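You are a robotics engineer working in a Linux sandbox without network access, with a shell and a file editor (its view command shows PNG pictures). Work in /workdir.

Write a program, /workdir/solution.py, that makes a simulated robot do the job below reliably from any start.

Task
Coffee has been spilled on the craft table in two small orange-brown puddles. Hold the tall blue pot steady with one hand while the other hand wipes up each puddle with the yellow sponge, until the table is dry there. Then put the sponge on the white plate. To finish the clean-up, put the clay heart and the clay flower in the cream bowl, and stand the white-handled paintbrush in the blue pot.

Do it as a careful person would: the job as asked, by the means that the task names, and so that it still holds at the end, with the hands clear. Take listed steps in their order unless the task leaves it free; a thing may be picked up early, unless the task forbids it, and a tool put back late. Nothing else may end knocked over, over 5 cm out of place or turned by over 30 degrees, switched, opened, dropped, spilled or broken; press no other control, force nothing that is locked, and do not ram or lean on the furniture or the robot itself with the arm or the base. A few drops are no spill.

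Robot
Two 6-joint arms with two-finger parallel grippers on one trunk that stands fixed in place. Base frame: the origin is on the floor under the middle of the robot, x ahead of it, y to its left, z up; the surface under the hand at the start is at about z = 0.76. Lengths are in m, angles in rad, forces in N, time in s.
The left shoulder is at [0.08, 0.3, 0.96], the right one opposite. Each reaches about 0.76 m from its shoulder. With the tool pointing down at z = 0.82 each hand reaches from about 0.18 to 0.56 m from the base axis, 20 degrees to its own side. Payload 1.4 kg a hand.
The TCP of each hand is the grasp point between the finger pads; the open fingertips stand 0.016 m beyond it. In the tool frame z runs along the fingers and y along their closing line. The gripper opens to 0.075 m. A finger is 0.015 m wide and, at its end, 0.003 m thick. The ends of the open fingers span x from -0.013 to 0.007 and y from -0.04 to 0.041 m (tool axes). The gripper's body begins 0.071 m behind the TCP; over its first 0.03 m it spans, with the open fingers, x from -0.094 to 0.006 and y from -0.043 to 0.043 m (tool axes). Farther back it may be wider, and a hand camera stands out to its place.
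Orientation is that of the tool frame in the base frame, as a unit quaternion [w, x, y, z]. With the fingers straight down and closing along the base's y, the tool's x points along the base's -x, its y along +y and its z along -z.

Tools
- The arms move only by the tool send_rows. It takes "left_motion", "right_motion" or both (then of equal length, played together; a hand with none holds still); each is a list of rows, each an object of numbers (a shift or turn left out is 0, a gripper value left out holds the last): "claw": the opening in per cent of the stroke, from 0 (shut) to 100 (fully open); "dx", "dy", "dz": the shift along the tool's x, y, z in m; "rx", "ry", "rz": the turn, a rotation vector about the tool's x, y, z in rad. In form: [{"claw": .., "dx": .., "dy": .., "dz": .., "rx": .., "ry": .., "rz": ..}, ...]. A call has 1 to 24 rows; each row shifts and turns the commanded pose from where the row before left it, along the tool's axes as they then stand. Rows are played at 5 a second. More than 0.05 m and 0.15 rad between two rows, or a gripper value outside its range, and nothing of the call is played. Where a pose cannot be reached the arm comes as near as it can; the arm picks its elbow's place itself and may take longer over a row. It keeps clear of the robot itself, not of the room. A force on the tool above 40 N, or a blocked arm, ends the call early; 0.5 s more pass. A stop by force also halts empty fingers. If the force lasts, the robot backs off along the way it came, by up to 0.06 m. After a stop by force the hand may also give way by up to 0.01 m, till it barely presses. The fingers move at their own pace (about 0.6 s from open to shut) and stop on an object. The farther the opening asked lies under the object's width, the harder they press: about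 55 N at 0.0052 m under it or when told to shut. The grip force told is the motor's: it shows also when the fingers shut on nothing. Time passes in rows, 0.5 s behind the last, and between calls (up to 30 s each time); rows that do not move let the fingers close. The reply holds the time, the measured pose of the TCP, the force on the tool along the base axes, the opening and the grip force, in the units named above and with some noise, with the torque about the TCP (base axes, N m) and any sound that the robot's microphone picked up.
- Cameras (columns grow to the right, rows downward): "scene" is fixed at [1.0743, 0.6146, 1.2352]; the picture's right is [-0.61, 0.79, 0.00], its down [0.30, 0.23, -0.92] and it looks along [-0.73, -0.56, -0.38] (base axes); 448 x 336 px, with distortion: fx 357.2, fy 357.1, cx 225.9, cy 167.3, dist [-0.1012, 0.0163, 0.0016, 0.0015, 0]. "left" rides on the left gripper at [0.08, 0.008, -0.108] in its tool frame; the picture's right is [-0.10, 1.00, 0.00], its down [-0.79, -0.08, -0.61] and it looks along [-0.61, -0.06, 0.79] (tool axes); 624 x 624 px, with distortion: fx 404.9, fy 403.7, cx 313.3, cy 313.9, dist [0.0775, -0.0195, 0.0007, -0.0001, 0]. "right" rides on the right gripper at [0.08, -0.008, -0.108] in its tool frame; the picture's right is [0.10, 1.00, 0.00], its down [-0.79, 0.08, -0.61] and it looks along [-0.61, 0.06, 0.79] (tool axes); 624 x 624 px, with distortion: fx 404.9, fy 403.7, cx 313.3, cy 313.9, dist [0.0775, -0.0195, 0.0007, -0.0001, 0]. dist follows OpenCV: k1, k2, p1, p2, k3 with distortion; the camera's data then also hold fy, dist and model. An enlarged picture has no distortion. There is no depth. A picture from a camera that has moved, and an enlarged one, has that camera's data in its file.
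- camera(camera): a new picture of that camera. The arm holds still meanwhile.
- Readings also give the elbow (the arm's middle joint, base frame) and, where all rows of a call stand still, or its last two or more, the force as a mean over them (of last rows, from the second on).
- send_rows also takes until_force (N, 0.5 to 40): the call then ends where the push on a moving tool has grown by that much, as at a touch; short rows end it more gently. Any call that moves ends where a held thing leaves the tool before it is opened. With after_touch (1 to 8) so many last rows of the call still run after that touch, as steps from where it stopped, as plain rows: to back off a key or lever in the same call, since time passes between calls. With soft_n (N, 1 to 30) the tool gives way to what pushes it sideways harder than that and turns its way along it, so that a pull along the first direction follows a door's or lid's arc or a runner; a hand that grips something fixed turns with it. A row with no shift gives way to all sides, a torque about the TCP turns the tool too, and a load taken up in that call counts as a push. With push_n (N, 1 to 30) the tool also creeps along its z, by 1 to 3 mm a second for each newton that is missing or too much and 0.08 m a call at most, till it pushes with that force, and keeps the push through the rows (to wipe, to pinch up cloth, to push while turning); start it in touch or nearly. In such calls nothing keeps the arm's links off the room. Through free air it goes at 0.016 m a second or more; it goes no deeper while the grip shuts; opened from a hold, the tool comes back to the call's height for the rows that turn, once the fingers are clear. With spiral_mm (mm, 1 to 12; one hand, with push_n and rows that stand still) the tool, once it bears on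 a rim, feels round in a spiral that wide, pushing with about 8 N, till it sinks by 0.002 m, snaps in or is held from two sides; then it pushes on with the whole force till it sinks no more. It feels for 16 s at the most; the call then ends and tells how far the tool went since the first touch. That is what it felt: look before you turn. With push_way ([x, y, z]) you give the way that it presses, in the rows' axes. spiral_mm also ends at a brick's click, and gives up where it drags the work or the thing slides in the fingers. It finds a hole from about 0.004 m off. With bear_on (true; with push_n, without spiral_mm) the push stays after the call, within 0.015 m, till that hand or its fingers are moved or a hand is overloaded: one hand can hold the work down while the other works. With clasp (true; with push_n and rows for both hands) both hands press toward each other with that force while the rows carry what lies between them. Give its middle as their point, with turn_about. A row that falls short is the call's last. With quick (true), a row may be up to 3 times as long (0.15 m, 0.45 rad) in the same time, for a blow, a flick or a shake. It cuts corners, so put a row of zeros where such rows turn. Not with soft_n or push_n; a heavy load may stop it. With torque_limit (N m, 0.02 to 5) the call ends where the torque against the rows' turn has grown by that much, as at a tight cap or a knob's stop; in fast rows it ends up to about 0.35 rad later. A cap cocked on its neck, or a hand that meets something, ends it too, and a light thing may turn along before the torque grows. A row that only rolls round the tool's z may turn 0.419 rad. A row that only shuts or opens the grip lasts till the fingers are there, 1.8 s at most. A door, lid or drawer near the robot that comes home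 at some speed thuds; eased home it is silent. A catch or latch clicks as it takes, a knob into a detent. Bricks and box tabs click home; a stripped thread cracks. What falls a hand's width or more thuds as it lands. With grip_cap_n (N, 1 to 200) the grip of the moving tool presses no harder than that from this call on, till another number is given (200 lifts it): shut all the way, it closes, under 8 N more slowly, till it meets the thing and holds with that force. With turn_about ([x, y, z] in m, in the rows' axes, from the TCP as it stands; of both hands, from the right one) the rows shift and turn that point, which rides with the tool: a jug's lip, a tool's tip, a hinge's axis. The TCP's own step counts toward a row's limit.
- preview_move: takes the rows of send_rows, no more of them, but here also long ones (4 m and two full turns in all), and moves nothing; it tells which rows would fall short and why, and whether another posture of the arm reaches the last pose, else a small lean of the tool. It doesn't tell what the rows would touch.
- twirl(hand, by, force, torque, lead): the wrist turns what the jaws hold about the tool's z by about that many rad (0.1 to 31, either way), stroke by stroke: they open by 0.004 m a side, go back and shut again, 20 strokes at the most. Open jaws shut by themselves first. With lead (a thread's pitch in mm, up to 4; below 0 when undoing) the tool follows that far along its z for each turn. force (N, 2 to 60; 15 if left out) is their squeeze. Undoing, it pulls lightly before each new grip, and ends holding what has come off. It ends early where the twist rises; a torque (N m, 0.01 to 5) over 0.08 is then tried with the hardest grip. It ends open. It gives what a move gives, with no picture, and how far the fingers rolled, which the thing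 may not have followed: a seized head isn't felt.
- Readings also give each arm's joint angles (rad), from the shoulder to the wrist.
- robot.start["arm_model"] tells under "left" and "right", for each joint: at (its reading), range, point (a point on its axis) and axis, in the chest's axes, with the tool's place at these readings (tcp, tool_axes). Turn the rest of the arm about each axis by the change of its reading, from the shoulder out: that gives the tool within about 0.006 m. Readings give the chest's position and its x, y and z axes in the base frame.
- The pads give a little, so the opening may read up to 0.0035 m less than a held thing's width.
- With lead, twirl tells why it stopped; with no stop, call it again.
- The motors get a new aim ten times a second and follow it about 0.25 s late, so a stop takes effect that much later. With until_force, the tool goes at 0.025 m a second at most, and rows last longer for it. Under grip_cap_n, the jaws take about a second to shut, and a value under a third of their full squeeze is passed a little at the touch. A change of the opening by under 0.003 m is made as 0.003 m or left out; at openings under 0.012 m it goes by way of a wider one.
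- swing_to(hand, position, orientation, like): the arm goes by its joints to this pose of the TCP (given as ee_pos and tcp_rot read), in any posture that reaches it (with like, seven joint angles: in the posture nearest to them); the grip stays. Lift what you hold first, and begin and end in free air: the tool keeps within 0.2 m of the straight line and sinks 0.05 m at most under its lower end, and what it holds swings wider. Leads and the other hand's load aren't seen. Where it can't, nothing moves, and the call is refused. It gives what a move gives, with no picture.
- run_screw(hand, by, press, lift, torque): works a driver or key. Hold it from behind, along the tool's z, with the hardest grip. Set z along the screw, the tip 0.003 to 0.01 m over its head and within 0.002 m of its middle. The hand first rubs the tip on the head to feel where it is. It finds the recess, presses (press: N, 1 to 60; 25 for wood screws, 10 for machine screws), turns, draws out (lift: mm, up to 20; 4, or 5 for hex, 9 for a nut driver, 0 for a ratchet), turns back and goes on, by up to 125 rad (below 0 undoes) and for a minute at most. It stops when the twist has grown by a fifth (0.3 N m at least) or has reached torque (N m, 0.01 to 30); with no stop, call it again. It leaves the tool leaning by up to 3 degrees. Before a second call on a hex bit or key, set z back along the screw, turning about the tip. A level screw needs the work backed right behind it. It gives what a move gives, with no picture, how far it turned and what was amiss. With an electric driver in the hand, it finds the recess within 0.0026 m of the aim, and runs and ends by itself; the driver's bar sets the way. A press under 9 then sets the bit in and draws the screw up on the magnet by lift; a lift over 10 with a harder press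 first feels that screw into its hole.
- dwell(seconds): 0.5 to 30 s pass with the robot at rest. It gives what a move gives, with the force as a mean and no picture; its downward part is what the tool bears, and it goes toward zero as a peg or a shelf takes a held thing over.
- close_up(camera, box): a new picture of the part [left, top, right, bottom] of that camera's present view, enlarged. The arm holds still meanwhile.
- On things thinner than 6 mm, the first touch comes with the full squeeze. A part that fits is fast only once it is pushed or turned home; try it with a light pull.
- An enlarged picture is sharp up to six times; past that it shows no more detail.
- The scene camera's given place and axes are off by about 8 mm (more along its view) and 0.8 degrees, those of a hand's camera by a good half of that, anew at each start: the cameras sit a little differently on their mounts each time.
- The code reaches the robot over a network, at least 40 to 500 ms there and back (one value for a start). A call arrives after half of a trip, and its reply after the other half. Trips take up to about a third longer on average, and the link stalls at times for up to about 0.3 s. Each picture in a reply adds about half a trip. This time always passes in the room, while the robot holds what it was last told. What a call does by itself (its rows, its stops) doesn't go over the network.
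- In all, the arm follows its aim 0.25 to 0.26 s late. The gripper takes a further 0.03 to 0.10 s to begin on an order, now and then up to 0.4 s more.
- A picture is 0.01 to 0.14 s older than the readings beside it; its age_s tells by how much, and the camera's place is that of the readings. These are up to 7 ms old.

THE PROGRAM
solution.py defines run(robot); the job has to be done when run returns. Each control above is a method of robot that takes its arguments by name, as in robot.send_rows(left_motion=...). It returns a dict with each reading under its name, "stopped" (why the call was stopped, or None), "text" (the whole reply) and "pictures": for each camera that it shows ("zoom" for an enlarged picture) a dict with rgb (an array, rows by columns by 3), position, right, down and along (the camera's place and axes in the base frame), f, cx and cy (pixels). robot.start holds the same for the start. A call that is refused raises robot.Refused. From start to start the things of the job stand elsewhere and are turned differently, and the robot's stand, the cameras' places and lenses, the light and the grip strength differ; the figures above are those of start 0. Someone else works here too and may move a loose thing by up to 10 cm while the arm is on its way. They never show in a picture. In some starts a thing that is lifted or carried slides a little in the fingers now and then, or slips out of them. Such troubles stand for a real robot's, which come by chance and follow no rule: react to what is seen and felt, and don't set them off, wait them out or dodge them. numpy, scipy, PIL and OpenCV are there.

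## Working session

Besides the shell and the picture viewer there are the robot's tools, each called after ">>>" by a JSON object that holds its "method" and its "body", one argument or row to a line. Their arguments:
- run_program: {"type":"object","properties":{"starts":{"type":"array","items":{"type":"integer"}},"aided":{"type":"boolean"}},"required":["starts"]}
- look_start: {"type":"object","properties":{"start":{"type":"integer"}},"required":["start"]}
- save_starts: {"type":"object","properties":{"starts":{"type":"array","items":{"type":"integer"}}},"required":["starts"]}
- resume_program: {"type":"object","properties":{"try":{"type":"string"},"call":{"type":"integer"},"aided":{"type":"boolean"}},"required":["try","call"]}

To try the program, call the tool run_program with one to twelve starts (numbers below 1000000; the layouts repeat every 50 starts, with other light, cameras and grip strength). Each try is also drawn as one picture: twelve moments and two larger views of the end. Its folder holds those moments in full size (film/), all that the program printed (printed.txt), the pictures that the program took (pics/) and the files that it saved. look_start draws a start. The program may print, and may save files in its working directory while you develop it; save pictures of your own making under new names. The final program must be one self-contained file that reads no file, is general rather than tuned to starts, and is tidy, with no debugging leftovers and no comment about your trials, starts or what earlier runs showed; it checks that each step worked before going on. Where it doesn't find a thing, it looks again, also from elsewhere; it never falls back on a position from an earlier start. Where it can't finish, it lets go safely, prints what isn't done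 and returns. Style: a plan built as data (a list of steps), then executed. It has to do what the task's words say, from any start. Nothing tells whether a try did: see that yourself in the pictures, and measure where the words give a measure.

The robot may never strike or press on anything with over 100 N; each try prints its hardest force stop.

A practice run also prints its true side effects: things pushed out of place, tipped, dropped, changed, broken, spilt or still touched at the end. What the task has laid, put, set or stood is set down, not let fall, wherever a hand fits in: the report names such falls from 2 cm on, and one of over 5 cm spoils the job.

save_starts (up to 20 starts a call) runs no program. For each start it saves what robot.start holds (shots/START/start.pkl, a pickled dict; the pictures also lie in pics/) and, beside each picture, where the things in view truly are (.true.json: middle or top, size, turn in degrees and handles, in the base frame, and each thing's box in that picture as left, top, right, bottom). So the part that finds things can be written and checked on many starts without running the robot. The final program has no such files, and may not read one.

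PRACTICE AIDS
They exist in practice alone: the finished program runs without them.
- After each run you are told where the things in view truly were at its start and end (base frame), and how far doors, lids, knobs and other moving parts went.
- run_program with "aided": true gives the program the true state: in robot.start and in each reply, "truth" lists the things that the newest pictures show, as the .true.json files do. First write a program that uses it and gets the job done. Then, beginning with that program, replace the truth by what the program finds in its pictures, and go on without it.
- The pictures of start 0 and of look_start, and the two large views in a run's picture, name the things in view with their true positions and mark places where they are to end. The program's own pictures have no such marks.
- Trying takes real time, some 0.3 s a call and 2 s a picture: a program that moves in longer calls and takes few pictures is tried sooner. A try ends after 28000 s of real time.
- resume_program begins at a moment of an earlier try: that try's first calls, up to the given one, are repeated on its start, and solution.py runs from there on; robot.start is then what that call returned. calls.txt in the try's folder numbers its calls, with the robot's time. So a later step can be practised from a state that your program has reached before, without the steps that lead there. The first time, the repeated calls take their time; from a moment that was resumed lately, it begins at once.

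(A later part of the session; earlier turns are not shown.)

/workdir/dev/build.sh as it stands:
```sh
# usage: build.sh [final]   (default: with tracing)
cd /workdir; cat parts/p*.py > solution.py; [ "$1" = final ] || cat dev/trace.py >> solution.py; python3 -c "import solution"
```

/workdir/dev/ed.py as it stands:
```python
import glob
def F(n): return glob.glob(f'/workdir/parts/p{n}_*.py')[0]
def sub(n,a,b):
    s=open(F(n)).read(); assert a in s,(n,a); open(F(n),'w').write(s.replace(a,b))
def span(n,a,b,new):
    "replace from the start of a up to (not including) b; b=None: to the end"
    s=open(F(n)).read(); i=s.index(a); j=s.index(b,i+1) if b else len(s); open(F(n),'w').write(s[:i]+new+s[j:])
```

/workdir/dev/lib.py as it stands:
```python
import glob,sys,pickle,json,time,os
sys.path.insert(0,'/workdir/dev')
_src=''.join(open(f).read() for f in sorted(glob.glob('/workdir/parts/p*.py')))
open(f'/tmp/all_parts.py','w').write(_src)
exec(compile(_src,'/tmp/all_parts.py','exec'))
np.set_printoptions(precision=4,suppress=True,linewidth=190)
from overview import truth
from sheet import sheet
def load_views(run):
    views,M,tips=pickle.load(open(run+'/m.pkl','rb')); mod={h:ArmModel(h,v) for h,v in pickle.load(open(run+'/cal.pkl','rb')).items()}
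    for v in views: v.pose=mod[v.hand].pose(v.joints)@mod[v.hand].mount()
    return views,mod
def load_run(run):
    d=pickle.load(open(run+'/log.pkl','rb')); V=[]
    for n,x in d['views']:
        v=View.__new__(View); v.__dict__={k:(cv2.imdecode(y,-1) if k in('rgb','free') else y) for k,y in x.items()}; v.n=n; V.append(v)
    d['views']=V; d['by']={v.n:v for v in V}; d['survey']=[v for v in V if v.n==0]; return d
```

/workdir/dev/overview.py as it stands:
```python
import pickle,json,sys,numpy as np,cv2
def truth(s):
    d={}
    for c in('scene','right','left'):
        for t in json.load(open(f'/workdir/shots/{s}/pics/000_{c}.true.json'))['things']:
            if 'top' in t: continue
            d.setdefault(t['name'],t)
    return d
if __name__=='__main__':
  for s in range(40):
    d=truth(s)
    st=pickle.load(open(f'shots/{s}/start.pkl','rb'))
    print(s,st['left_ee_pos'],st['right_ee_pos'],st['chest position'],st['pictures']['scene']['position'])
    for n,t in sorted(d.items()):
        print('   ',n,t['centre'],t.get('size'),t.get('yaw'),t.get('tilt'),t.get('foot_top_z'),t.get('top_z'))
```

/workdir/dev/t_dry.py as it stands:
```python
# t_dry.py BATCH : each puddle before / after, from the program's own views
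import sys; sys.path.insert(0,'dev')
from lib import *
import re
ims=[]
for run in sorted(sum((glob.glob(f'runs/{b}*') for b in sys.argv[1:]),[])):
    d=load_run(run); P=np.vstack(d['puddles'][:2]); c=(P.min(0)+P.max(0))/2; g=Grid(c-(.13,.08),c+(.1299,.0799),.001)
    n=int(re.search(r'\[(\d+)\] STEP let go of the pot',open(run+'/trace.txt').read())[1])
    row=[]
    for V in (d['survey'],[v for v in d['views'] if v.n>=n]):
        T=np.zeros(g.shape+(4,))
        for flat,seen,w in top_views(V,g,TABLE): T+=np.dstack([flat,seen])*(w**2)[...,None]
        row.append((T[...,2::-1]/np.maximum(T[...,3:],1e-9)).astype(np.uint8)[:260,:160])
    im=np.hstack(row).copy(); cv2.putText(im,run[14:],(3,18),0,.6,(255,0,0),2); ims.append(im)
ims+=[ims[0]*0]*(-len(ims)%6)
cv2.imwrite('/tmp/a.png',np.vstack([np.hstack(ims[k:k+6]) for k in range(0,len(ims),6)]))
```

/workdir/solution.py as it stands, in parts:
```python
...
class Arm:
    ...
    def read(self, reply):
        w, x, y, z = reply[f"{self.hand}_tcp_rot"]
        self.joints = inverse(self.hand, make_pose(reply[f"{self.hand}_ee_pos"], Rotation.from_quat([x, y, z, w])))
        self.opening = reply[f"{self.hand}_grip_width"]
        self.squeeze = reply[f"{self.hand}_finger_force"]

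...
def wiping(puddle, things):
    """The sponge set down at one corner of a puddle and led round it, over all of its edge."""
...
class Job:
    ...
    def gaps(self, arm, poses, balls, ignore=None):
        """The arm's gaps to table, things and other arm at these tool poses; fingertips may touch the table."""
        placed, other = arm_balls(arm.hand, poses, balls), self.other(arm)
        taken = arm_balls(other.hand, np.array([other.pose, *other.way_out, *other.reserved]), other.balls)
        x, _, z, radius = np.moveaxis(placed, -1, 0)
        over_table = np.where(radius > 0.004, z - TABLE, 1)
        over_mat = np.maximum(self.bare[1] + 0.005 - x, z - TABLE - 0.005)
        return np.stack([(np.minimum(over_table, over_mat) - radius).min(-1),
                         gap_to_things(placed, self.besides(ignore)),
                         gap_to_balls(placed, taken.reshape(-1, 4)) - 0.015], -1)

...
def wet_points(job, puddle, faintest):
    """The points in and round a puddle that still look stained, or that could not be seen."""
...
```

```bash
cd /workdir && cat parts/p6_plan.py
```

```text
# -------------------------------------------------------------------------- grasps

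PAD = np.array([(x, 0, 0.016 - up) for up in np.arange(0, 0.04, 0.001)
                for x in np.arange(0.0065, -0.008 - 0.8 * up, -0.001)])


@dataclass(frozen=True)
class Handling:
    """How a thing is taken between the fingers."""
    tips: float         # height of the fingertips over the table
    top: float          # height up to which the pads touch it
    force: float
    most_lean: float    # of the fingers' broad side towards the table
    give: float = 0.0   # how far from its width the fingers may stop on it


HANDLING = {"pot": Handling(0.072, 0.095, 20, 10 * DEG, 0.004),
            "bowl": Handling(0.052, 0.068, 20, 10 * DEG, 0.004),
            "sponge": Handling(0.011, 0.032, 8.5, 20 * DEG, 0.035),
            "heart": Handling(0.003, 0.009, 30, 25 * DEG),
            "flower": Handling(0.002, 0.013, FULL_SQUEEZE, 15 * DEG),
            "brush": Handling(0.002, 0.009, FULL_SQUEEZE, 30 * DEG)}


@dataclass(eq=False)
class Grasp:
    name: str
    points: np.ndarray  # of the thing, in its frame
    hold: np.ndarray    # the tool's pose in the thing's frame
    width: float
    cost: float

    @property
    def opening(self):
        return min(self.width + 0.026, FULL_OPENING)

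    @property
    def release(self):
        return min(self.width + 0.01 + HANDLING[self.name].give, FULL_OPENING)

    @property
    def load(self):
        """Points of the held thing in the tool frame."""
        return apply(np.linalg.inv(self.hold), self.points)

    def is_like(self, other):
        return self.name == other.name and abs(self.hold[:3, 1] @ other.hold[:3, 1]) > np.cos(18 * DEG)


def rim_pinches(outline):
    """Pinches of a flat thing's rim that still hold when they are aimed some millimetres off."""
    rim = np.vstack([outline + (np.roll(outline, 1, 0) - outline) * k / 8 for k in range(8)])
    offsets = np.arange(-0.04, 0.04, 0.001)
    for angle in np.arange(0, np.pi, 5 * DEG):
        axes = turn("z", angle)[:2, :2]
        along, across = (rim @ axes).T
        touched = abs(across - offsets[:, None]) < 0.006
        high, low = np.where(touched, along, -1).argmax(1), np.where(touched, along, 1).argmin(1)
        width = along[high] - along[low]
        chord = np.arctan2(across[high] - across[low], width)
        slant = np.max([abs(chord + np.arctan(np.gradient(along[end], offsets))) for end in (high, low)], 0)
        fails = (slant > 25 * DEG) | (width > 0.066) | (width < 0.04)
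        leeway = abs(offsets[:, None] - offsets[fails]).min(1)
        k = leeway.argmax()
        if leeway[k] > 0.0045:
            middle = axes @ (along[low[k]] + width[k] / 2, offsets[k])
            yield *middle, angle, width[k], 0.008 / leeway[k] + slant[k] + 0.025 / (FULL_OPENING - width[k])


def pinches(name):
    """Where a thing can be pinched, in its own frame: x, y, closing direction, width and cost."""
    if name in HOLLOWS:
        radius = HOLLOWS[name][-1][0] + 0.002
        return [(*radius * heading(angle), angle, 0.005, 0) for angle in np.arange(0, 2 * np.pi, 15 * DEG)]
    if name == "sponge":
        return [(x, 0, np.pi / 2, 0.06, 25 * abs(x)) for x in (-0.012, 0, 0.012)]
    if name == "brush":
        return [(x, 0, np.pi / 2, 0.007, 10 * abs(x - 0.03) + (abs(x) > 0.06))
                for x in (-0.07, -0.045, -0.02, 0, 0.02, 0.035, 0.05, 0.068)]
    return list(rim_pinches(SHAPES[name].outline))


@lru_cache
def grasps(name):
    handling, points, found = HANDLING[name], SHAPES[name].points, []
    places, flare = pinches(name), np.eye(4)
    if name in HOLLOWS:
        slope = np.arctan2(*np.diff(HOLLOWS[name], axis=0)[-1])
        flare = shift(z=handling.top) @ turn("y", slope) @ shift(z=-handling.top)
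    for tilt in np.arange(-handling.most_lean, 46 * DEG, 5 * DEG):
        pad = apply(tool_pose((0, 0, 0), 0, tilt), PAD)
        rise = handling.tips - pad[:, 2].min()
        touching = pad[pad[:, 2] + rise < handling.top, 0]
        back = touching.min() + np.ptp(touching) / 2 if name in HOLLOWS else touching.mean()
        found += [Grasp(name, points, shift(x, y) @ turn("z", angle) @ flare @ turn("z", side)
                        @ tool_pose((-back, 0, rise), 0, tilt), width, cost + 0.5 * tilt**2)
                  for x, y, angle, width, cost in places for side in (-np.pi / 2, np.pi / 2)]
    return found


def grasps_of(thing):
    """The grasps for a thing as it now lies."""
    if thing.upturned is None:
        return grasps(thing.name)
    tipped = (replace(grasp, points=apply(thing.upturned, grasp.points), hold=thing.upturned @ grasp.hold @ MIRROR)
              for grasp in grasps(thing.name))
    return [grasp for grasp in tipped if apply(grasp.hold, OPEN_TIPS)[:, 2].min() > 0.008]


# ------------------------------------------------------------------------- targets

SQUEEZED_SPONGE = (0.033, 0.02)     # half length and half width of what it surely touches


@dataclass
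class Target:
    """Ways to bring a held thing somewhere: for each, the thing's poses in order, and a cost."""
    ways: np.ndarray
    costs: np.ndarray
    upright: bool = False       # the thing ends standing, so the hand has to leave it sideways


def tightness(gap):
    """The cost of passing something this closely."""
    return np.where(gap > 0.003, 0.008 / np.clip(gap, 0.003, 0.04) - 0.2, np.inf)


def lowered(poses, height):
    """Ways that come straight down on each of the poses from this height."""
    return shift(z=np.linspace(height, 0, 4)) @ poses[:, None]


def lying_in(name, dish, layer):
    """The thing laid in the middle of a dish, on a layer of what lies there already."""
    yaw, tip_x, tip_y = every(np.arange(0, 360, 15) * DEG, (-0.15, 0, 0.15), (-0.15, 0, 0.15))
    poses = turn("x", tip_x) @ turn("y", tip_y) @ turn("z", yaw)
    points, wall = apply(poses, SHAPES[name].points), np.array(HOLLOWS[dish.name])
    floor = np.maximum(np.interp(norm(points[..., :2]), *wall.T), wall[0, 1] + layer)
    rest = shift(*dish.xy, TABLE + (floor - points[..., 2]).max(1)) @ poses
    return Target(lowered(rest, wall[-1, 1] + 0.015 - layer), 4 * np.hypot(tip_x, tip_y))


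def standing_in(pot):
    """The brush led in through the middle of the pot's mouth and stood on its handle's end, leaning a little."""
    toward, lean, spin = every(np.arange(0, 360, 45), (8, 16), np.arange(0, 360, 15))[..., None] * DEG
    floor, down = shift(*pot.xy, TABLE + HOLLOWS["pot"][0][1]), np.linspace(0, 1, 4)
    foot = floor @ turn("z", toward) @ shift(-0.045 * np.tan(lean) * down, 0, 0.115 * (1 - down))
    ways = foot @ turn("y", lean - np.pi / 2) @ turn("x", spin) @ shift(BRUSH_HALF, 0, -SHAPES["brush"].level)
    return Target(ways, 1.5 * lean[:, 0], upright=True)


def gap_of_thing(name, poses, things):
    return gap_to_things(at_height(apply(poses, SHAPES[name].points), 0.0), things)


def wiping(puddle, things):
    """The sponge set down at one corner of a puddle and led round it, over all of its edge."""
    ways, costs = [], []
    for yaw, (margin, cost) in product(np.arange(0, 360, 10) * DEG, ((0.012, 0), (0.004, 0.6), (-0.004, 1.5))):
        local = puddle @ turn("z", yaw)[:2, :2]
        spare = SQUEEZED_SPONGE - np.ptp(local, axis=0) / 2
        half = np.maximum(-spare, 0.008) + margin
        for ahead in {0.0, max(spare[0] - 0.005, 0.0)}:     # a small stain may also go under one end
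            middle = (local.min(0) + local.max(0)) / 2 - (ahead, 0)
            lap = middle + half * [(-1, -1), (-1, -1), (-1, 0), (-1, 1), (0, 1), (1, 1), (1, 0), (1, -1), (0, -1)]
            ways.append(turn("z", yaw) @ shift(*lap.T, TABLE + np.r_[0.03, np.zeros(8)]))
            costs.append(cost + 10 * ahead)
    ways = np.array(ways)
    return Target(ways, costs + tightness(gap_of_thing("sponge", ways, things).min(1) + 0.0055))


# ------------------------------------------------------------------------ planning

SAFE_HEIGHT = 0.105     # over the table, clear of anything that may stand on it
COST = itemgetter(0)    # of an option


class Job:
    """The arms, what is known about the table, and how to get about on it."""

    def __init__(self, robot):
        self.robot = robot
        self.arms = {hand: Arm(robot, hand) for hand in SIDE}
        self.views = []             # of the table as it was at first
        self.things = {}            # what stands on the table itself
        self.lost = set()           # things whose place is only a guess
        self.doubts = Counter()     # how often a close view has not shown a thing
        self.failed_grasps = []
        self.homes = {}             # where the things stood at first
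        self.put_away = []
        self.puddles = []           # the points of each puddle that is still wet
        self.moved_last = None
        self.bare = (0.2, 0.9)      # x from the table's front edge to the mat

    def other(self, arm):
        return next(other for other in self.arms.values() if other is not arm)

    def holder(self, name):
        return next((arm for arm in self.arms.values() if arm.grasp and arm.grasp.name == name), None)

    def free_arms(self):
        return [arm for arm in self.arms.values() if arm is not self.holder("pot")]

    def lose(self, thing):
        self.things[thing.name] = thing
        self.lost.add(thing.name)

    def distrust(self, name):
        """Something is amiss at this thing: it and its neighbours are to be looked at again."""
        self.lost |= {thing.name for thing in self.besides() if not self.holder(thing.name)
                      and norm(thing.xy - self.things[name].xy) < SHAPES[thing.name].size + 0.18}

    def besides(self, *names):
        return [thing for thing in self.things.values() if thing.name not in names]

    def gaps(self, arm, poses, balls, ignore=None):
        """How far the arm stays from table, things and other arm at these tool poses; fingertips may touch the table."""
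        placed, other = arm_balls(arm.hand, poses, balls), self.other(arm)
        taken = arm_balls(other.hand, np.array([other.pose, *other.way_out, *other.reserved]), other.balls)
        x, _, z, radius = np.moveaxis(placed, -1, 0)
        over_table = np.where(radius > 0.004, z - TABLE, 1)
        over_mat = np.maximum(self.bare[1] + 0.005 - x, z - TABLE - 0.005)
        return np.stack([(np.minimum(over_table, over_mat) - radius).min(-1),
                         gap_to_things(placed, self.besides(ignore)),
                         gap_to_balls(placed, taken.reshape(-1, 4)) - 0.015], -1)

    def way_costs(self, arm, ways, balls, limits, ignore=None):
        """The cost of each way of tool poses; infinite if it is blocked or costs more than its limit."""
        room = joint_room(arm.model.joints(ways)).min(1)
        costs = np.where(room > 0.05, 0.06 / np.clip(room, 0.05, 0.6) - 0.1, np.inf)
        open_ways = costs < limits
        if open_ways.any():
            costs[open_ways] += tightness(self.gaps(arm, ways[open_ways], balls, ignore).min((1, 2)))
        return np.where(costs < limits, costs, np.inf)

    def best_way(self, arm, grasp, target, limit=np.inf):
        """The cost and the tool poses of the best way to a target with this grasp."""
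        ways = target.ways @ grasp.hold
        whole = np.concatenate([ways, backing_off(ways[:, -1])], 1) if target.upright else ways
        costs = target.costs + self.way_costs(arm, whole, hand_balls(arm.hand, grasp.release),
                                              min(limit, 99) - target.costs, grasp.name)
        return costs.min(), ways[costs.argmin()]

    def open_grasps(self, thing, arms):
        """The cost, arm and grasp of each way to take a thing, cheapest first."""
        candidates, options = grasps_of(thing), []
        ways = approach(thing.pose @ np.array([grasp.hold for grasp in candidates]))
        for arm in arms:
            balls = hand_balls(arm.hand, max(grasp.opening for grasp in candidates))
            options += [(cost + grasp.cost + sum(map(grasp.is_like, self.failed_grasps)), arm, grasp)
                        for cost, grasp in zip(self.way_costs(arm, ways, balls, np.inf, thing.name), candidates)]
        return sorted((option for option in options if np.isfinite(option[0])), key=COST)

    def best_grasp(self, thing, arms, targets):
        """The cost, arm and grasp with which a thing is best taken and brought to all the targets."""
        best = (np.inf, None, None)
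        for cost, arm, grasp in self.open_grasps(thing, arms):
            for k, target in enumerate(targets):
                least = sum(later.costs.min() for later in targets[k:])
                if cost + least + 0.1 >= best[0]:
                    break
                cost += self.best_way(arm, grasp, target, best[0] - cost)[0]
            else:
                best = min(best, (cost, arm, grasp), key=COST)
        return best

    def room_for(self, name, points):
        """How much bare, dry table a thing has round it, for each placing of its points."""
        room = [gap_to_things(at_height(points, 0.0), self.besides(name)),
                points[..., 0].min(-1) - self.bare[0] - 0.01, self.bare[1] + 0.02 - points[..., 0].max(-1)]
        return np.min(room + [cKDTree(wet).query(points[..., :2])[0].min(-1) for wet in self.puddles], 0)

    def lying_costs(self, name, poses, arms, targets):
        """For each pose in which a thing might be left on the table: the cost of going on from there."""
        room = self.room_for(name, apply(poses, SHAPES[name].points))
        free, costs = room > 0.01, np.full(len(poses), np.inf)
        for arm, grasp in product(arms, grasps(name)[::3] if free.any() else []):
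            first = self.way_costs(arm, approach(poses[free] @ grasp.hold), hand_balls(arm.hand, grasp.opening),
                                   costs[free] - grasp.cost, name)
            if np.isfinite(first).any():
                onward = sum(self.best_way(arm, grasp, target)[0] for target in targets)
                costs[free] = np.minimum(costs[free], grasp.cost + 2 * first + onward)
        return costs + tightness(room - 0.007)

    def parking(self, name, arms, targets):
        """The thing laid on bare table, where it can be taken anew and brought to the targets."""
        x, y, yaw = every(np.linspace(*self.bare, 7)[1:-1], np.arange(-0.42, 0.43, 0.06), np.arange(0, 360, 30) * DEG)
        poses = shift(x, y, TABLE) @ turn("z", yaw)
        return Target(lowered(poses, 0.05), self.lying_costs(name, poses, arms, targets))

    def best_push(self, thing, arms, targets):
        """The cost, arm and tool poses for sliding a thing with shut fingers to where it can be grasped."""
        toward, length = every(np.arange(0, 360, 20) * DEG, (0.03, 0.05, 0.075, 0.1, 0.13))
        slides = shift(*(np.linspace(0, length, 5).T * heading(toward).T[..., None]))
        costs = 10 * length + self.lying_costs(thing.name, slides[:, -1] @ thing.pose, arms, targets)
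        costs += tightness(gap_of_thing(thing.name, slides[:, 1:] @ thing.pose, self.besides(thing.name)).min(1))
        yaw, tilt, roll, slack = every(np.arange(-90, 91, 15) * DEG, np.arange(0, 61, 7.5) * DEG,
                                       np.arange(-90, 91, 45) * DEG, (0.014, 0.022, 0.032))
        best = (np.inf, None, None)
        for arm, k in product(self.free_arms(), np.flatnonzero(np.isfinite(costs))):
            along, across = ((thing.rim[:, :2] - thing.xy) @ turn("z", toward[k])[:2, :2]).T
            behind = thing.xy + (along[abs(across) < 0.015].min() - slack)[:, None] * heading(toward[k])
            start = tool_pose(at_height(behind, 0.0), azimuth(arm.hand, thing.xy) + yaw, tilt, roll=roll)
            start[:, 2, 3] = TABLE + 0.004 - apply(start, PAD)[..., 2].min(1)
            touch = shift(*(slack - 0.004) * heading(toward[k])[:, None]) @ start
            ways = np.concatenate([approach(start), slides[k, 1:] @ touch[:, None]], 1)
            balls = hand_balls(arm.hand, 0.0)
            total = costs[k] + 40 * slack + tightness(gap_to_things(place_balls(start, balls), [thing]))
            total += self.way_costs(arm, ways, balls, min(best[0], 99) - total, thing.name)
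            best = min(best, (total.min(), arm, ways[total.argmin()]), key=COST)
        return best

    def aside(self, dish, thing, arms, targets):
        """A dish slid to about where it stood at first, so that it is out of a thing's way."""
        toward, length = every(np.arange(0, 360, 30) * DEG, (0.018, 0.034))
        places = self.homes[dish.name] + length[:, None] * heading(toward)
        slides = shift(*np.linspace((0, 0), places - dish.xy, 4).T)
        points = apply(slides, dish.hull())
        gaps = gap_to_things(at_height(points, 0.0), self.besides(dish.name))
        costs = (np.where(norm(places - dish.xy) > 0.013, 25 * length, np.inf)
                 + tightness(self.room_for(dish.name, points[:, -1]))
                 + tightness(gaps[:, 1:].min(1) - np.minimum(gaps[:, 0], 0)))
        for k in np.flatnonzero(np.isfinite(costs)):
            self.things[dish.name] = replace(dish, xy=places[k])
            costs[k] += self.best_grasp(thing, arms, targets())[0]
        self.things[dish.name] = dish
        return Target(slides @ dish.pose, costs)

    def route(self, arm, goal, height):
        """Joint readings to pass on the shortest clear way to a tool pose, at this height if possible."""
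        balls, ends = arm.balls, np.array([arm.aim, arm.model.joints(goal)])

        def room_at(joints):
            poses = arm.model.pose(joints)
            return poses[:, :3, 3], self.gaps(arm, poses, balls), gap_to_table(place_balls(poses, balls))

        def detours(pose):
            up, back, tilt = every((0.035, 0.07, 0.11, 0.16), (0, 0.03, 0.08), (0, 0.35))
            frame = shift(*pose[:3, 3]) @ turn("z", azimuth(arm.hand, pose[:3, 3]))
            joints = arm.model.joints(frame @ shift(-back, 0, up) @ turn("y", -tilt) @ np.linalg.inv(frame) @ pose)
            return list(np.clip(joints[joint_room(joints) > -0.25], JOINT_LOW + 0.04, JOINT_HIGH - 0.04))

        @lru_cache(None)
        def leg(a, b):
            """The least gap and height between two nodes; near the ends, less is asked for."""
            places, gaps, heights = room_at(joint_line(nodes[a], nodes[b], 0.05))
            away = places[:, None] - end_places
            tight = gaps < (end_gaps - 0.002 + 0.15 * norm(away)[..., None]).min(1)
            low = heights < (end_heights - 0.004 + 0.7 * norm(away[..., :2])).min(1)
            return gaps[tight].min(initial=1), heights[low].min(initial=1)

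        end_places, end_gaps, end_heights = room_at(ends)
        outward = [ends[0], *detours(arm.model.pose(ends[0])), arm.model.joints(rest_pose(arm.hand))]
        nodes = outward + detours(goal) + [ends[1]]
        routes = [(0, a, b, len(nodes) - 1) for a in range(len(outward)) for b in range(len(outward), len(nodes))]
        routes.sort(key=lambda route: joint_distance(np.diff([nodes[k] for k in route], axis=0)).sum())
        for needed, route in product(((0.028, height), (0.015, height), (0.015, 0.02), (0.006, 0.01)), routes):
            if all(np.greater(leg(a, b), needed).all() for a, b in (route[:2], route[2:], route[1:3])):
                return [nodes[k] for k in sorted(set(route))]
        raise Blocked(f"the {arm.hand} arm has no clear way")

    def move(self, arm, goal):
        corners = self.route(arm, goal, 0.03 if arm is self.holder("sponge") else SAFE_HEIGHT)
        step, self.moved_last = 0.08 if arm.grasp else 0.1, arm
        arm.drive(np.vstack([[*joint_line(a, b, step), b] for a, b in zip(corners, corners[1:])]))


def rest_pose(hand):
    return tool_pose((0.3, 0.36 * SIDE[hand], 0.98), 0.25 * SIDE[hand], 5 * DEG)


def approach(poses):
    """Ways down to each grasping pose, from where the hand's camera sees what lies under the fingers."""
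    slant = np.maximum(-poses[..., 2, 0], 0)
    hover = shift(z=0.065 + 0.05 * slant) @ poses @ shift(0.012 + 0.04 * slant, 0, -0.012)
    return np.stack([hover, shift(z=0.025) @ poses, poses], -3)


def out_from_under(thing, bowl):
    """The shift that takes a thing from under the bowl's overhang, if it lies there."""
    nearest = min(thing.rim[:, :2] - bowl.xy, key=norm)
    return shift(*nearest * max((SHAPES["bowl"].size + 0.006) / norm(nearest) - 1, 0))


def backing_off(poses):
    """Ways on which the open fingers come off a standing thing."""
    return np.stack([shift(z=0.015) @ poses, shift(z=0.025) @ poses @ shift(z=-0.06)], -3)
```

```bash
cd /workdir && python - <<'E'
import sys; sys.path.insert(0,'dev')
from ed import *
s=open(F(6)).read()
a='"""How far the arm stays from table, things and other arm at these tool poses; fingertips may touch the table."""'
if a in s: sub(6,a,'"""The arm\'s gaps to table, things and other arm at these tool poses; fingertips may touch the table."""')
E
sh dev/build.sh final; awk 'length>120{print FILENAME": "FNR": "length}' solution.py; python -m pyflakes solution.py 2>&1 | head; python - <<'E'
import ast,re
s=open('/workdir/solution.py').read(); t=ast.parse(s)
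names=set()
for n in ast.walk(t):
    if isinstance(n,(ast.FunctionDef,ast.ClassDef)): names.add(n.name)
    elif isinstance(n,ast.alias): names.add(n.asname or n.name)
    elif isinstance(n,ast.Name) and isinstance(n.ctx,ast.Store): names.add(n.id)
    elif isinstance(n,ast.Attribute) and isinstance(n.ctx,ast.Store): names.add(n.attr)
print([n for n in names if len(re.findall(r'\b'+n+r'\b',s))<2])
for f in ast.walk(t):
    if isinstance(f,ast.FunctionDef):
        st={n.id for n in ast.walk(f) if isinstance(n,ast.Name) and isinstance(n.ctx,ast.Store)}|{a.arg for a in f.args.args}
        ld={n.id for n in ast.walk(f) if isinstance(n,ast.Name) and isinstance(n.ctx,ast.Load)}
        if st-ld-{'_','self'}: print(f.name,st-ld-{'_','self'})
print(re.findall(r'.*(?:truth|open\(|pickle|print\().*',s))
E
cat > /tmp/t.py <<'E'
import sys; sys.path.insert(0,'dev')
import lib
from lib import *
from types import SimpleNamespace as NS
d=load_run('runs/039_start302')
lib.look_at=lambda *a,**k: d['by'][111]
job=NS(puddles=d['puddles'][:2],free_arms=lambda:[],besides=lambda:[])
w=wet_points(job,job.puddles[0],0.05); print(len(w),w.min(0),w.max(0)); t=wiping(w,[]); print(np.isfinite(t.costs).sum())
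E
python /tmp/t.py
```

```text
python3.13: No module named pyflakes
[]
['    def footprint(self, points):', '        return flat, seen & steep & (self.footprint(points) < 0.003)', '        footprint = view.footprint(points)', '            print(f"{step.text}: {trouble}")', '    print("Not done: " + "; ".join(undone) if undone else "All done.")']
52 [0.371 0.015] [0.377 0.033]
216
```

```bash
cd /workdir && grep -E "   wet [1-9]" runs/*/trace.txt | tail; sh dev/build.sh
```

```text
runs/014_start52/trace.txt:[62]    wet 1
runs/014_start88/trace.txt:[126]    wet 6
runs/035_start229/trace.txt:[73]    wet 91
runs/036_start237/trace.txt:[74]    wet 356
```

>>> {"method": "run_program", "body": {
  "starts": [302,304,305,306,307,308,309,310,311,312,313,314],
  "aided": true
}}

```text
start 302: the program ran to its end; ended at 404 s after 186 calls; force stops 0; side effects: none; picture: runs/040_start302/film.png
truly, at the start (base frame, m): brush pot middle [0.467, -0.101, 0.808], turned -35.0 degrees; sponge middle [0.463, 0.148, 0.776]; side plate middle [0.492, 0.347, 0.77], turned 157.0 degrees; clay heart middle [0.59, -0.225, 0.766], turned 180.0 degrees; cereal bowl middle [0.518, -0.438, 0.794], turned 139.0 degrees; clay flower middle [0.57, -0.067, 0.777], turned -178.0 degrees; flat paintbrush middle [0.358, -0.163, 0.764], turned -86.0 degrees; brush pot top [0.467, -0.101, 0.764], turned -35.0 degrees
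truly, at the end (base frame, m): brush pot middle [0.465, -0.103, 0.808], turned -32.0 degrees; sponge middle [0.494, 0.346, 0.782]; side plate middle [0.492, 0.347, 0.77], turned 157.0 degrees; cereal bowl middle [0.518, -0.438, 0.794], turned 139.0 degrees; clay flower middle [0.519, -0.437, 0.798], turned -166.0 degrees; flat paintbrush middle [0.475, -0.085, 0.845], turned 55.0 degrees; brush pot top [0.465, -0.103, 0.764], turned -32.0 degrees; right table drawer middle [0.529, -0.34, 0.653], slid to 0.0 (shut 0.0, open 0.33); red paint dish middle [0.55, -0.63, 0.773], turned 180.0 degrees; fine paintbrush middle [0.43, -0.733, 0.764], turned -89.0 degrees
truly, parts that move: left table drawer slides from 0 (shut) to 330 (open) mm: 0 at the start, 0 to 0 on the way, 0 at the end; right table drawer slides from 0 (shut) to 330 (open) mm: 0 at the start, 0 to 0 on the way, 0 at the end; silver bottle flip lid turns from 0 (shut) to 150 (open) degrees: -0 at the start, -0 to -0 on the way, -0 at the end; raw sienna bottle flip lid turns from 0 (shut) to 150 (open) degrees: 0 at the start, 0 to 0 on the way, 0 at the end; snow white bottle flip lid turns from 0 (shut) to 150 (open) degrees: -0 at the start, -0 to -0 on the way, -0 at the end
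All done.
cpu 63 MB 392

start 304: the program ran to its end; ended at 563 s after 228 calls; force stops 0; side effects: none; picture: runs/040_start304/film.png
truly, at the start (base frame, m): brush pot middle [0.472, -0.16, 0.808], turned 76.0 degrees; sponge middle [0.481, 0.134, 0.776]; side plate middle [0.465, 0.313, 0.77], turned -169.0 degrees; clay heart middle [0.64, -0.225, 0.766], turned 180.0 degrees; cereal bowl middle [0.487, -0.366, 0.794], turned 86.0 degrees; clay flower middle [0.631, -0.13, 0.777], turned 180.0 degrees; flat paintbrush middle [0.563, -0.124, 0.764], turned 88.0 degrees; brush pot top [0.472, -0.16, 0.764], turned 76.0 degrees; fine paintbrush middle [0.48, -0.733, 0.764], turned -89.0 degrees
truly, at the end (base frame, m): brush pot middle [0.499, -0.094, 0.808], turned 80.0 degrees; sponge middle [0.484, 0.313, 0.782]; side plate middle [0.465, 0.313, 0.77], turned -169.0 degrees; clay heart middle [0.487, -0.367, 0.774], turned -177.0 degrees; cereal bowl middle [0.487, -0.367, 0.794], turned 87.0 degrees; clay flower middle [0.492, -0.37, 0.798], turned 134.0 degrees; flat paintbrush middle [0.52, -0.092, 0.845], turned -4.0 degrees; brush pot top [0.499, -0.094, 0.764], turned 80.0 degrees; right table drawer middle [0.579, -0.34, 0.653], slid to 0.0 (shut 0.0, open 0.33)
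truly, parts that move: left table drawer slides from 0 (shut) to 330 (open) mm: 0 at the start, 0 to 0 on the way, 0 at the end; right table drawer slides from 0 (shut) to 330 (open) mm: 0 at the start, 0 to 0 on the way, 0 at the end; silver bottle flip lid turns from 0 (shut) to 150 (open) degrees: -0 at the start, -0 to -0 on the way, -0 at the end; raw sienna bottle flip lid turns from 0 (shut) to 150 (open) degrees: 0 at the start, 0 to 0 on the way, 0 at the end
hold the pot steady: the pot is not seen where it was
All done.
cpu 69 MB 381

start 305: the program ran to its end; ended at 466 s after 220 calls; force stops 0; side effects: none; picture: runs/040_start305/film.png
truly, at the start (base frame, m): brush pot middle [0.468, -0.198, 0.808], turned -176.0 degrees; sponge middle [0.501, 0.108, 0.776]; side plate middle [0.462, 0.295, 0.77], turned -6.0 degrees; clay heart middle [0.64, -0.275, 0.766], turned 180.0 degrees; cereal bowl middle [0.562, -0.506, 0.794], turned -74.0 degrees; clay flower middle [0.601, -0.165, 0.777], turned 85.0 degrees; flat paintbrush middle [0.499, -0.297, 0.764], turned 153.0 degrees; brush pot top [0.468, -0.198, 0.764], turned -176.0 degrees
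truly, at the end (base frame, m): brush pot middle [0.468, -0.199, 0.808], turned -175.0 degrees; sponge middle [0.466, 0.296, 0.782]; side plate middle [0.462, 0.295, 0.77], turned -6.0 degrees; cereal bowl middle [0.562, -0.506, 0.794], turned -74.0 degrees; clay flower middle [0.562, -0.504, 0.798], turned -32.0 degrees; flat paintbrush middle [0.48, -0.182, 0.845], turned 56.0 degrees; brush pot top [0.468, -0.199, 0.764], turned -175.0 degrees; right table drawer middle [0.579, -0.39, 0.653], slid to 0.0 (shut 0.0, open 0.33)
truly, parts that move: left table drawer slides from 0 (shut) to 330 (open) mm: 0 at the start, 0 to 0 on the way, 0 at the end; right table drawer slides from 0 (shut) to 330 (open) mm: 0 at the start, 0 to 0 on the way, 0 at the end; silver bottle flip lid turns from 0 (shut) to 150 (open) degrees: -0 at the start, -0 to -0 on the way, -0 at the end; raw sienna bottle flip lid turns from 0 (shut) to 150 (open) degrees: 0 at the start, 0 to 0 on the way, 0 at the end; ivory bottle flip lid turns from 0 (shut) to 150 (open) degrees: -0 at the start, -0 to -0 on the way, -0 at the end
All done.
cpu 62 MB 370

start 306: the program ran to its end; ended at 432 s after 184 calls; force stops 0; side effects: none; picture: runs/040_start306/film.png
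truly, at the start (base frame, m): brush pot middle [0.455, -0.201, 0.808], turned -141.0 degrees; sponge middle [0.548, 0.09, 0.776]; side plate middle [0.548, 0.276, 0.77], turned 115.0 degrees; clay heart middle [0.69, -0.275, 0.766], turned 180.0 degrees; cereal bowl middle [0.542, -0.501, 0.794], turned 129.0 degrees; clay flower middle [0.66, -0.121, 0.777], turned 168.0 degrees; flat paintbrush middle [0.576, -0.36, 0.764], turned 176.0 degrees; brush pot top [0.455, -0.201, 0.764], turned -141.0 degrees
truly, at the end (base frame, m): brush pot middle [0.462, -0.194, 0.808], turned -152.0 degrees; sponge middle [0.553, 0.275, 0.782]; side plate middle [0.548, 0.276, 0.77], turned 115.0 degrees; cereal bowl middle [0.542, -0.501, 0.794], turned 129.0 degrees; flat paintbrush middle [0.444, -0.184, 0.845], turned 153.0 degrees; brush pot top [0.462, -0.194, 0.764], turned -152.0 degrees
truly, parts that move: left table drawer slides from 0 (shut) to 330 (open) mm: 0 at the start, 0 to 0 on the way, 0 at the end; right table drawer slides from 0 (shut) to 330 (open) mm: 0 at the start, 0 to 0 on the way, 0 at the end; silver bottle flip lid turns from 0 (shut) to 150 (open) degrees: -0 at the start, -0 to -0 on the way, -0 at the end; raw sienna bottle flip lid turns from 0 (shut) to 150 (open) degrees: 0 at the start, 0 to 0 on the way, 0 at the end; snow white bottle flip lid turns from 0 (shut) to 150 (open) degrees: -0 at the start, -0 to -0 on the way, -0 at the end
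All done.
cpu 58 MB 378

start 307: the program ran to its end; ended at 418 s after 187 calls; force stops 0; side effects: none; picture: runs/040_start307/film.png
truly, at the start (base frame, m): brush pot middle [0.426, -0.12, 0.808], turned -148.0 degrees; sponge middle [0.498, 0.14, 0.776]; side plate middle [0.582, 0.338, 0.77], turned 84.0 degrees; clay heart middle [0.604, -0.283, 0.766], turned -175.0 degrees; cereal bowl middle [0.521, -0.453, 0.794], turned -16.0 degrees; clay flower middle [0.629, -0.037, 0.777], turned 52.0 degrees; flat paintbrush middle [0.532, -0.142, 0.764], turned 107.0 degrees; brush pot top [0.426, -0.12, 0.764], turned -148.0 degrees
truly, at the end (base frame, m): brush pot middle [0.426, -0.12, 0.808], turned -147.0 degrees; sponge middle [0.583, 0.338, 0.782]; side plate middle [0.582, 0.338, 0.77], turned 84.0 degrees; cereal bowl middle [0.521, -0.453, 0.794], turned -16.0 degrees; clay flower middle [0.523, -0.457, 0.798], turned 17.0 degrees; flat paintbrush middle [0.438, -0.103, 0.845], turned 53.0 degrees; brush pot top [0.426, -0.12, 0.764], turned -147.0 degrees; right table drawer middle [0.579, -0.34, 0.653], slid to 0.0 (shut 0.0, open 0.33)
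truly, parts that move: left table drawer slides from 0 (shut) to 330 (open) mm: 0 at the start, 0 to 0 on the way, 0 at the end; right table drawer slides from 0 (shut) to 330 (open) mm: 0 at the start, 0 to 0 on the way, 0 at the end; silver bottle flip lid turns from 0 (shut) to 150 (open) degrees: -0 at the start, -0 to -0 on the way, -0 at the end; raw sienna bottle flip lid turns from 0 (shut) to 150 (open) degrees: 0 at the start, 0 to 0 on the way, 0 at the end; snow white bottle flip lid turns from 0 (shut) to 150 (open) degrees: -0 at the start, -0 to -0 on the way, -0 at the end
All done.
cpu 63 MB 387

start 308: the program ran to its end; ended at 415 s after 198 calls; force stops 0; side effects: none; picture: runs/040_start308/film.png
truly, at the start (base frame, m): brush pot middle [0.52, -0.106, 0.808], turned -37.0 degrees; sponge middle [0.548, 0.14, 0.776]; side plate middle [0.581, 0.423, 0.77], turned -53.0 degrees; clay heart middle [0.683, -0.211, 0.766], turned -38.0 degrees; cereal bowl middle [0.561, -0.377, 0.794], turned 166.0 degrees; clay flower middle [0.665, -0.065, 0.777], turned -114.0 degrees; flat paintbrush middle [0.472, -0.222, 0.764], turned 27.0 degrees; brush pot top [0.52, -0.106, 0.764], turned -37.0 degrees
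truly, at the end (base frame, m): brush pot middle [0.522, -0.108, 0.808], turned -39.0 degrees; sponge middle [0.585, 0.424, 0.782]; side plate middle [0.581, 0.423, 0.77], turned -53.0 degrees; clay heart middle [0.563, -0.38, 0.774], turned -58.0 degrees; cereal bowl middle [0.563, -0.378, 0.794], turned 167.0 degrees; clay flower middle [0.567, -0.377, 0.798], turned 163.0 degrees; flat paintbrush middle [0.519, -0.088, 0.845], turned 93.0 degrees; brush pot top [0.522, -0.108, 0.764], turned -39.0 degrees
truly, parts that move: left table drawer slides from 0 (shut) to 330 (open) mm: 0 at the start, 0 to 0 on the way, 0 at the end; right table drawer slides from 0 (shut) to 330 (open) mm: 0 at the start, 0 to 0 on the way, 0 at the end; silver bottle flip lid turns from 0 (shut) to 150 (open) degrees: -0 at the start, -0 to -0 on the way, -0 at the end; raw sienna bottle flip lid turns from 0 (shut) to 150 (open) degrees: 0 at the start, 0 to 0 on the way, 0 at the end; snow white bottle flip lid turns from 0 (shut) to 150 (open) degrees: -0 at the start, -0 to -0 on the way, -0 at the end
All done.
cpu 59 MB 397

start 309: the program ran to its end; ended at 562 s after 217 calls; force stops 0; side effects: none; picture: runs/040_start309/film.png
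truly, at the start (base frame, m): brush pot middle [0.523, -0.221, 0.808], turned 170.0 degrees; sponge middle [0.498, 0.14, 0.776]; side plate middle [0.58, 0.352, 0.77], turned 170.0 degrees; clay heart middle [0.627, -0.273, 0.766], turned 140.0 degrees; cereal bowl middle [0.525, -0.424, 0.794], turned -4.0 degrees; clay flower middle [0.616, -0.074, 0.777], turned 82.0 degrees; flat paintbrush middle [0.403, -0.25, 0.764], turned -91.0 degrees; brush pot top [0.523, -0.221, 0.764], turned 170.0 degrees; fine paintbrush middle [0.48, -0.733, 0.764], turned -89.0 degrees
truly, at the end (base frame, m): brush pot middle [0.547, -0.144, 0.808], turned 174.0 degrees; sponge middle [0.584, 0.354, 0.782]; side plate middle [0.58, 0.352, 0.77], turned 170.0 degrees; cereal bowl middle [0.525, -0.424, 0.794], turned -4.0 degrees; clay flower middle [0.524, -0.419, 0.798], turned 83.0 degrees; flat paintbrush middle [0.568, -0.145, 0.845], turned -4.0 degrees; brush pot top [0.547, -0.144, 0.764], turned 174.0 degrees; right table drawer middle [0.579, -0.34, 0.653], slid to 0.0 (shut 0.0, open 0.33)
truly, parts that move: left table drawer slides from 0 (shut) to 330 (open) mm: 0 at the start, 0 to 0 on the way, 0 at the end; right table drawer slides from 0 (shut) to 330 (open) mm: 0 at the start, 0 to 0 on the way, 0 at the end; silver bottle flip lid turns from 0 (shut) to 150 (open) degrees: -0 at the start, -0 to -0 on the way, -0 at the end; raw sienna bottle flip lid turns from 0 (shut) to 150 (open) degrees: 0 at the start, 0 to 0 on the way, 0 at the end; snow white bottle flip lid turns from 0 (shut) to 150 (open) degrees: -0 at the start, -0 to -0 on the way, -0 at the end
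hold the pot steady: the pot is not seen where it was
All done.
cpu 71 MB 369

start 310: the program ran to its end; ended at 407 s after 194 calls; force stops 0; side effects: none; picture: runs/040_start310/film.png
truly, at the start (base frame, m): brush pot middle [0.481, -0.109, 0.808], turned -20.0 degrees; sponge middle [0.486, 0.131, 0.776]; side plate middle [0.546, 0.418, 0.77], turned 158.0 degrees; clay heart middle [0.642, -0.196, 0.766], turned 163.0 degrees; cereal bowl middle [0.479, -0.376, 0.794], turned -24.0 degrees; clay flower middle [0.617, -0.08, 0.777], turned 131.0 degrees; flat paintbrush middle [0.397, -0.152, 0.764], turned -83.0 degrees; brush pot top [0.481, -0.109, 0.764], turned -20.0 degrees
truly, at the end (base frame, m): brush pot middle [0.481, -0.107, 0.808], turned -18.0 degrees; sponge middle [0.548, 0.418, 0.782]; side plate middle [0.546, 0.418, 0.77], turned 158.0 degrees; clay heart middle [0.478, -0.371, 0.774], turned -164.0 degrees; cereal bowl middle [0.479, -0.376, 0.794], turned -24.0 degrees; clay flower middle [0.48, -0.377, 0.798], turned 74.0 degrees; flat paintbrush middle [0.49, -0.088, 0.845], turned 56.0 degrees; brush pot top [0.481, -0.107, 0.764], turned -18.0 degrees; right table drawer middle [0.579, -0.34, 0.653], slid to 0.0 (shut 0.0, open 0.33)
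truly, parts that move: left table drawer slides from 0 (shut) to 330 (open) mm: 0 at the start, 0 to 0 on the way, 0 at the end; right table drawer slides from 0 (shut) to 330 (open) mm: 0 at the start, 0 to 0 on the way, 0 at the end; silver bottle flip lid turns from 0 (shut) to 150 (open) degrees: -0 at the start, -0 to -0 on the way, -0 at the end; raw sienna bottle flip lid turns from 0 (shut) to 150 (open) degrees: 0 at the start, 0 to 0 on the way, 0 at the end; snow white bottle flip lid turns from 0 (shut) to 150 (open) degrees: -0 at the start, -0 to -0 on the way, -0 at the end
All done.
cpu 60 MB 375

start 311: the program ran to its end; ended at 420 s after 191 calls; force stops 0; side effects: none; picture: runs/040_start311/film.png
truly, at the start (base frame, m): brush pot middle [0.378, -0.087, 0.808], turned 12.0 degrees; sponge middle [0.448, 0.14, 0.776]; side plate middle [0.431, 0.319, 0.77], turned -62.0 degrees; clay heart middle [0.54, -0.198, 0.766], turned 167.0 degrees; cereal bowl middle [0.472, -0.425, 0.794], turned -176.0 degrees; clay flower middle [0.563, -0.077, 0.777], turned 140.0 degrees; flat paintbrush middle [0.351, -0.231, 0.764], turned -115.0 degrees; brush pot top [0.378, -0.087, 0.764], turned 12.0 degrees
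truly, at the end (base frame, m): brush pot middle [0.379, -0.088, 0.808], turned 10.0 degrees; sponge middle [0.434, 0.319, 0.782]; side plate middle [0.431, 0.319, 0.77], turned -62.0 degrees; clay heart middle [0.473, -0.426, 0.774], turned -166.0 degrees; cereal bowl middle [0.472, -0.425, 0.794], turned -176.0 degrees; clay flower middle [0.474, -0.428, 0.798], turned 60.0 degrees; flat paintbrush middle [0.361, -0.078, 0.845], turned 146.0 degrees; brush pot top [0.379, -0.088, 0.764], turned 10.0 degrees; right table drawer middle [0.529, -0.34, 0.653], slid to 0.0 (shut 0.0, open 0.33); red paint dish middle [0.55, -0.63, 0.773], turned 180.0 degrees; fine paintbrush middle [0.43, -0.733, 0.764], turned -89.0 degrees
truly, parts that move: left table drawer slides from 0 (shut) to 330 (open) mm: 0 at the start, 0 to 0 on the way, 0 at the end; right table drawer slides from 0 (shut) to 330 (open) mm: 0 at the start, 0 to 0 on the way, 0 at the end; silver bottle flip lid turns from 0 (shut) to 150 (open) degrees: -0 at the start, -0 to -0 on the way, -0 at the end; raw sienna bottle flip lid turns from 0 (shut) to 150 (open) degrees: 0 at the start, 0 to 0 on the way, 0 at the end; snow white bottle flip lid turns from 0 (shut) to 150 (open) degrees: -0 at the start, -0 to -0 on the way, -0 at the end; golden yellow bottle flip lid turns from 0 (shut) to 150 (open) degrees: 0 at the start, 0 to 0 on the way, 0 at the end
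All done.
cpu 71 MB 393

start 312: the program ran to its end; ended at 463 s after 196 calls; force stops 0; side effects: none; picture: runs/040_start312/film.png
truly, at the start (base frame, m): brush pot middle [0.39, -0.074, 0.808], turned 163.0 degrees; sponge middle [0.517, 0.143, 0.776]; side plate middle [0.459, 0.366, 0.77], turned -153.0 degrees; clay heart middle [0.628, -0.19, 0.766], turned 91.0 degrees; cereal bowl middle [0.437, -0.386, 0.794], turned 41.0 degrees; clay flower middle [0.61, -0.09, 0.777], turned -106.0 degrees; flat paintbrush middle [0.485, -0.239, 0.764], turned 16.0 degrees; brush pot top [0.39, -0.074, 0.764], turned 163.0 degrees
truly, at the end (base frame, m): brush pot middle [0.39, -0.075, 0.808], turned 162.0 degrees; sponge middle [0.466, 0.366, 0.782]; side plate middle [0.459, 0.366, 0.77], turned -153.0 degrees; clay heart middle [0.443, -0.392, 0.774], turned 50.0 degrees; cereal bowl middle [0.437, -0.386, 0.794], turned 41.0 degrees; clay flower middle [0.434, -0.388, 0.797], turned -121.0 degrees; flat paintbrush middle [0.41, -0.08, 0.845], turned -1.0 degrees; brush pot top [0.39, -0.075, 0.764], turned 162.0 degrees; right table drawer middle [0.579, -0.34, 0.653], slid to 0.0 (shut 0.0, open 0.33)
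truly, parts that move: left table drawer slides from 0 (shut) to 330 (open) mm: 0 at the start, 0 to 0 on the way, 0 at the end; right table drawer slides from 0 (shut) to 330 (open) mm: 0 at the start, 0 to 0 on the way, 0 at the end; silver bottle flip lid turns from 0 (shut) to 150 (open) degrees: -0 at the start, -0 to -0 on the way, -0 at the end; stone taupe bottle flip lid turns from 0 (shut) to 150 (open) degrees: -0 at the start, -0 to -0 on the way, -0 at the end; raw sienna bottle flip lid turns from 0 (shut) to 150 (open) degrees: 0 at the start, 0 to 0 on the way, 0 at the end; snow white bottle flip lid turns from 0 (shut) to 150 (open) degrees: -0 at the start, -0 to -0 on the way, -0 at the end
All done.
cpu 60 MB 389

start 313: the program ran to its end; ended at 524 s after 226 calls; force stops 0; side effects: none; picture: runs/040_start313/film.png
truly, at the start (base frame, m): brush pot middle [0.544, -0.135, 0.808], turned 77.0 degrees; sponge middle [0.549, 0.126, 0.776]; side plate middle [0.478, 0.426, 0.77], turned 5.0 degrees; clay heart middle [0.69, -0.225, 0.766], turned 180.0 degrees; cereal bowl middle [0.515, -0.345, 0.794], turned 80.0 degrees; clay flower middle [0.679, -0.022, 0.777], turned -74.0 degrees; flat paintbrush middle [0.537, -0.218, 0.764], turned 180.0 degrees; brush pot top [0.544, -0.135, 0.764], turned 77.0 degrees
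truly, at the end (base frame, m): brush pot middle [0.546, -0.133, 0.808], turned 73.0 degrees; sponge middle [0.481, 0.43, 0.782]; side plate middle [0.478, 0.426, 0.77], turned 5.0 degrees; clay heart middle [0.517, -0.347, 0.774], turned 134.0 degrees; cereal bowl middle [0.515, -0.345, 0.794], turned 80.0 degrees; clay flower middle [0.517, -0.342, 0.798], turned -134.0 degrees; flat paintbrush middle [0.52, -0.132, 0.851], turned 173.0 degrees; brush pot top [0.546, -0.133, 0.764], turned 73.0 degrees
truly, parts that move: left table drawer slides from 0 (shut) to 330 (open) mm: 0 at the start, 0 to 0 on the way, 0 at the end; right table drawer slides from 0 (shut) to 330 (open) mm: 0 at the start, 0 to 0 on the way, 0 at the end; silver bottle flip lid turns from 0 (shut) to 150 (open) degrees: -0 at the start, -0 to -0 on the way, -0 at the end; raw sienna bottle flip lid turns from 0 (shut) to 150 (open) degrees: 0 at the start, 0 to 0 on the way, 0 at the end; stone taupe bottle flip lid turns from 0 (shut) to 150 (open) degrees: -0 at the start, -0 to -0 on the way, -0 at the end
All done.
cpu 76 MB 394

start 314: the program ran to its end; ended at 547 s after 222 calls; force stops 0; side effects: none; picture: runs/040_start314/film.png
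truly, at the start (base frame, m): brush pot middle [0.401, -0.111, 0.808], turned -155.0 degrees; sponge middle [0.433, 0.151, 0.776]; side plate middle [0.538, 0.349, 0.77], turned -8.0 degrees; clay heart middle [0.569, -0.166, 0.766], turned 104.0 degrees; cereal bowl middle [0.557, -0.359, 0.794], turned 176.0 degrees; clay flower middle [0.552, -0.064, 0.777], turned 176.0 degrees; flat paintbrush middle [0.323, -0.246, 0.764], turned -85.0 degrees; brush pot top [0.401, -0.111, 0.764], turned -155.0 degrees
truly, at the end (base frame, m): brush pot middle [0.4, -0.11, 0.808], turned -151.0 degrees; sponge middle [0.539, 0.348, 0.782]; side plate middle [0.538, 0.349, 0.77], turned -8.0 degrees; cereal bowl middle [0.551, -0.361, 0.794], turned -171.0 degrees; clay flower middle [0.551, -0.357, 0.798], turned -137.0 degrees; flat paintbrush middle [0.409, -0.092, 0.845], turned 62.0 degrees; brush pot top [0.4, -0.11, 0.764], turned -151.0 degrees; right table drawer middle [0.529, -0.34, 0.653], slid to 0.0 (shut 0.0, open 0.33); red paint dish middle [0.55, -0.63, 0.773], turned 180.0 degrees; fine paintbrush middle [0.43, -0.733, 0.764], turned -89.0 degrees
truly, parts that move: left table drawer slides from 0 (shut) to 330 (open) mm: 0 at the start, 0 to 0 on the way, 0 at the end; right table drawer slides from 0 (shut) to 330 (open) mm: 0 at the start, 0 to 0 on the way, 0 at the end; silver bottle flip lid turns from 0 (shut) to 150 (open) degrees: -0 at the start, -0 to -0 on the way, -0 at the end; raw sienna bottle flip lid turns from 0 (shut) to 150 (open) degrees: 0 at the start, 0 to 0 on the way, 0 at the end; snow white bottle flip lid turns from 0 (shut) to 150 (open) degrees: -0 at the start, -0 to -0 on the way, -0 at the end
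put the clay heart in the bowl: the heart is not seen where it was
All done.
cpu 80 MB 399
```

```bash
cd /workdir && python dev/t_dry.py 040; python dev/t_rel.py 040 | head -1; grep -E "TRUTH|inhand (heart|flower)" runs/040_start306/trace.txt | tail -12
```

```text
12 [ 0.      2.     10.2956] lat [-4.7  -3.23 -1.05  0.44  0.9 ] tip [20.  26.  29.5 32.  32. ]
[49]    TRUTH moved pot [ 0.455 -0.201  0.808] [ 0.461 -0.196  0.809] -152.0 3
[106]    inhand heart [ 2. -1. -1.] tilt 1 1 w 0.0542 at [ 0.657 -0.26   0.838]
[116]    TRUTH moved heart [ 0.545 -0.502  0.781] [ 0.544 -0.502  0.774] 150.0 0
[134]    inhand flower [0. 3. 3.] tilt 2 1 w 0.0586 at [ 0.626 -0.134  0.848]
[178]    TRUTH moved brush [ 0.461 -0.191  0.856] [ 0.455 -0.188  0.855] 158.0 87
[179]    TRUTH moved brush [ 0.455 -0.188  0.855] [ 0.444 -0.184  0.845] 153.0 82
```

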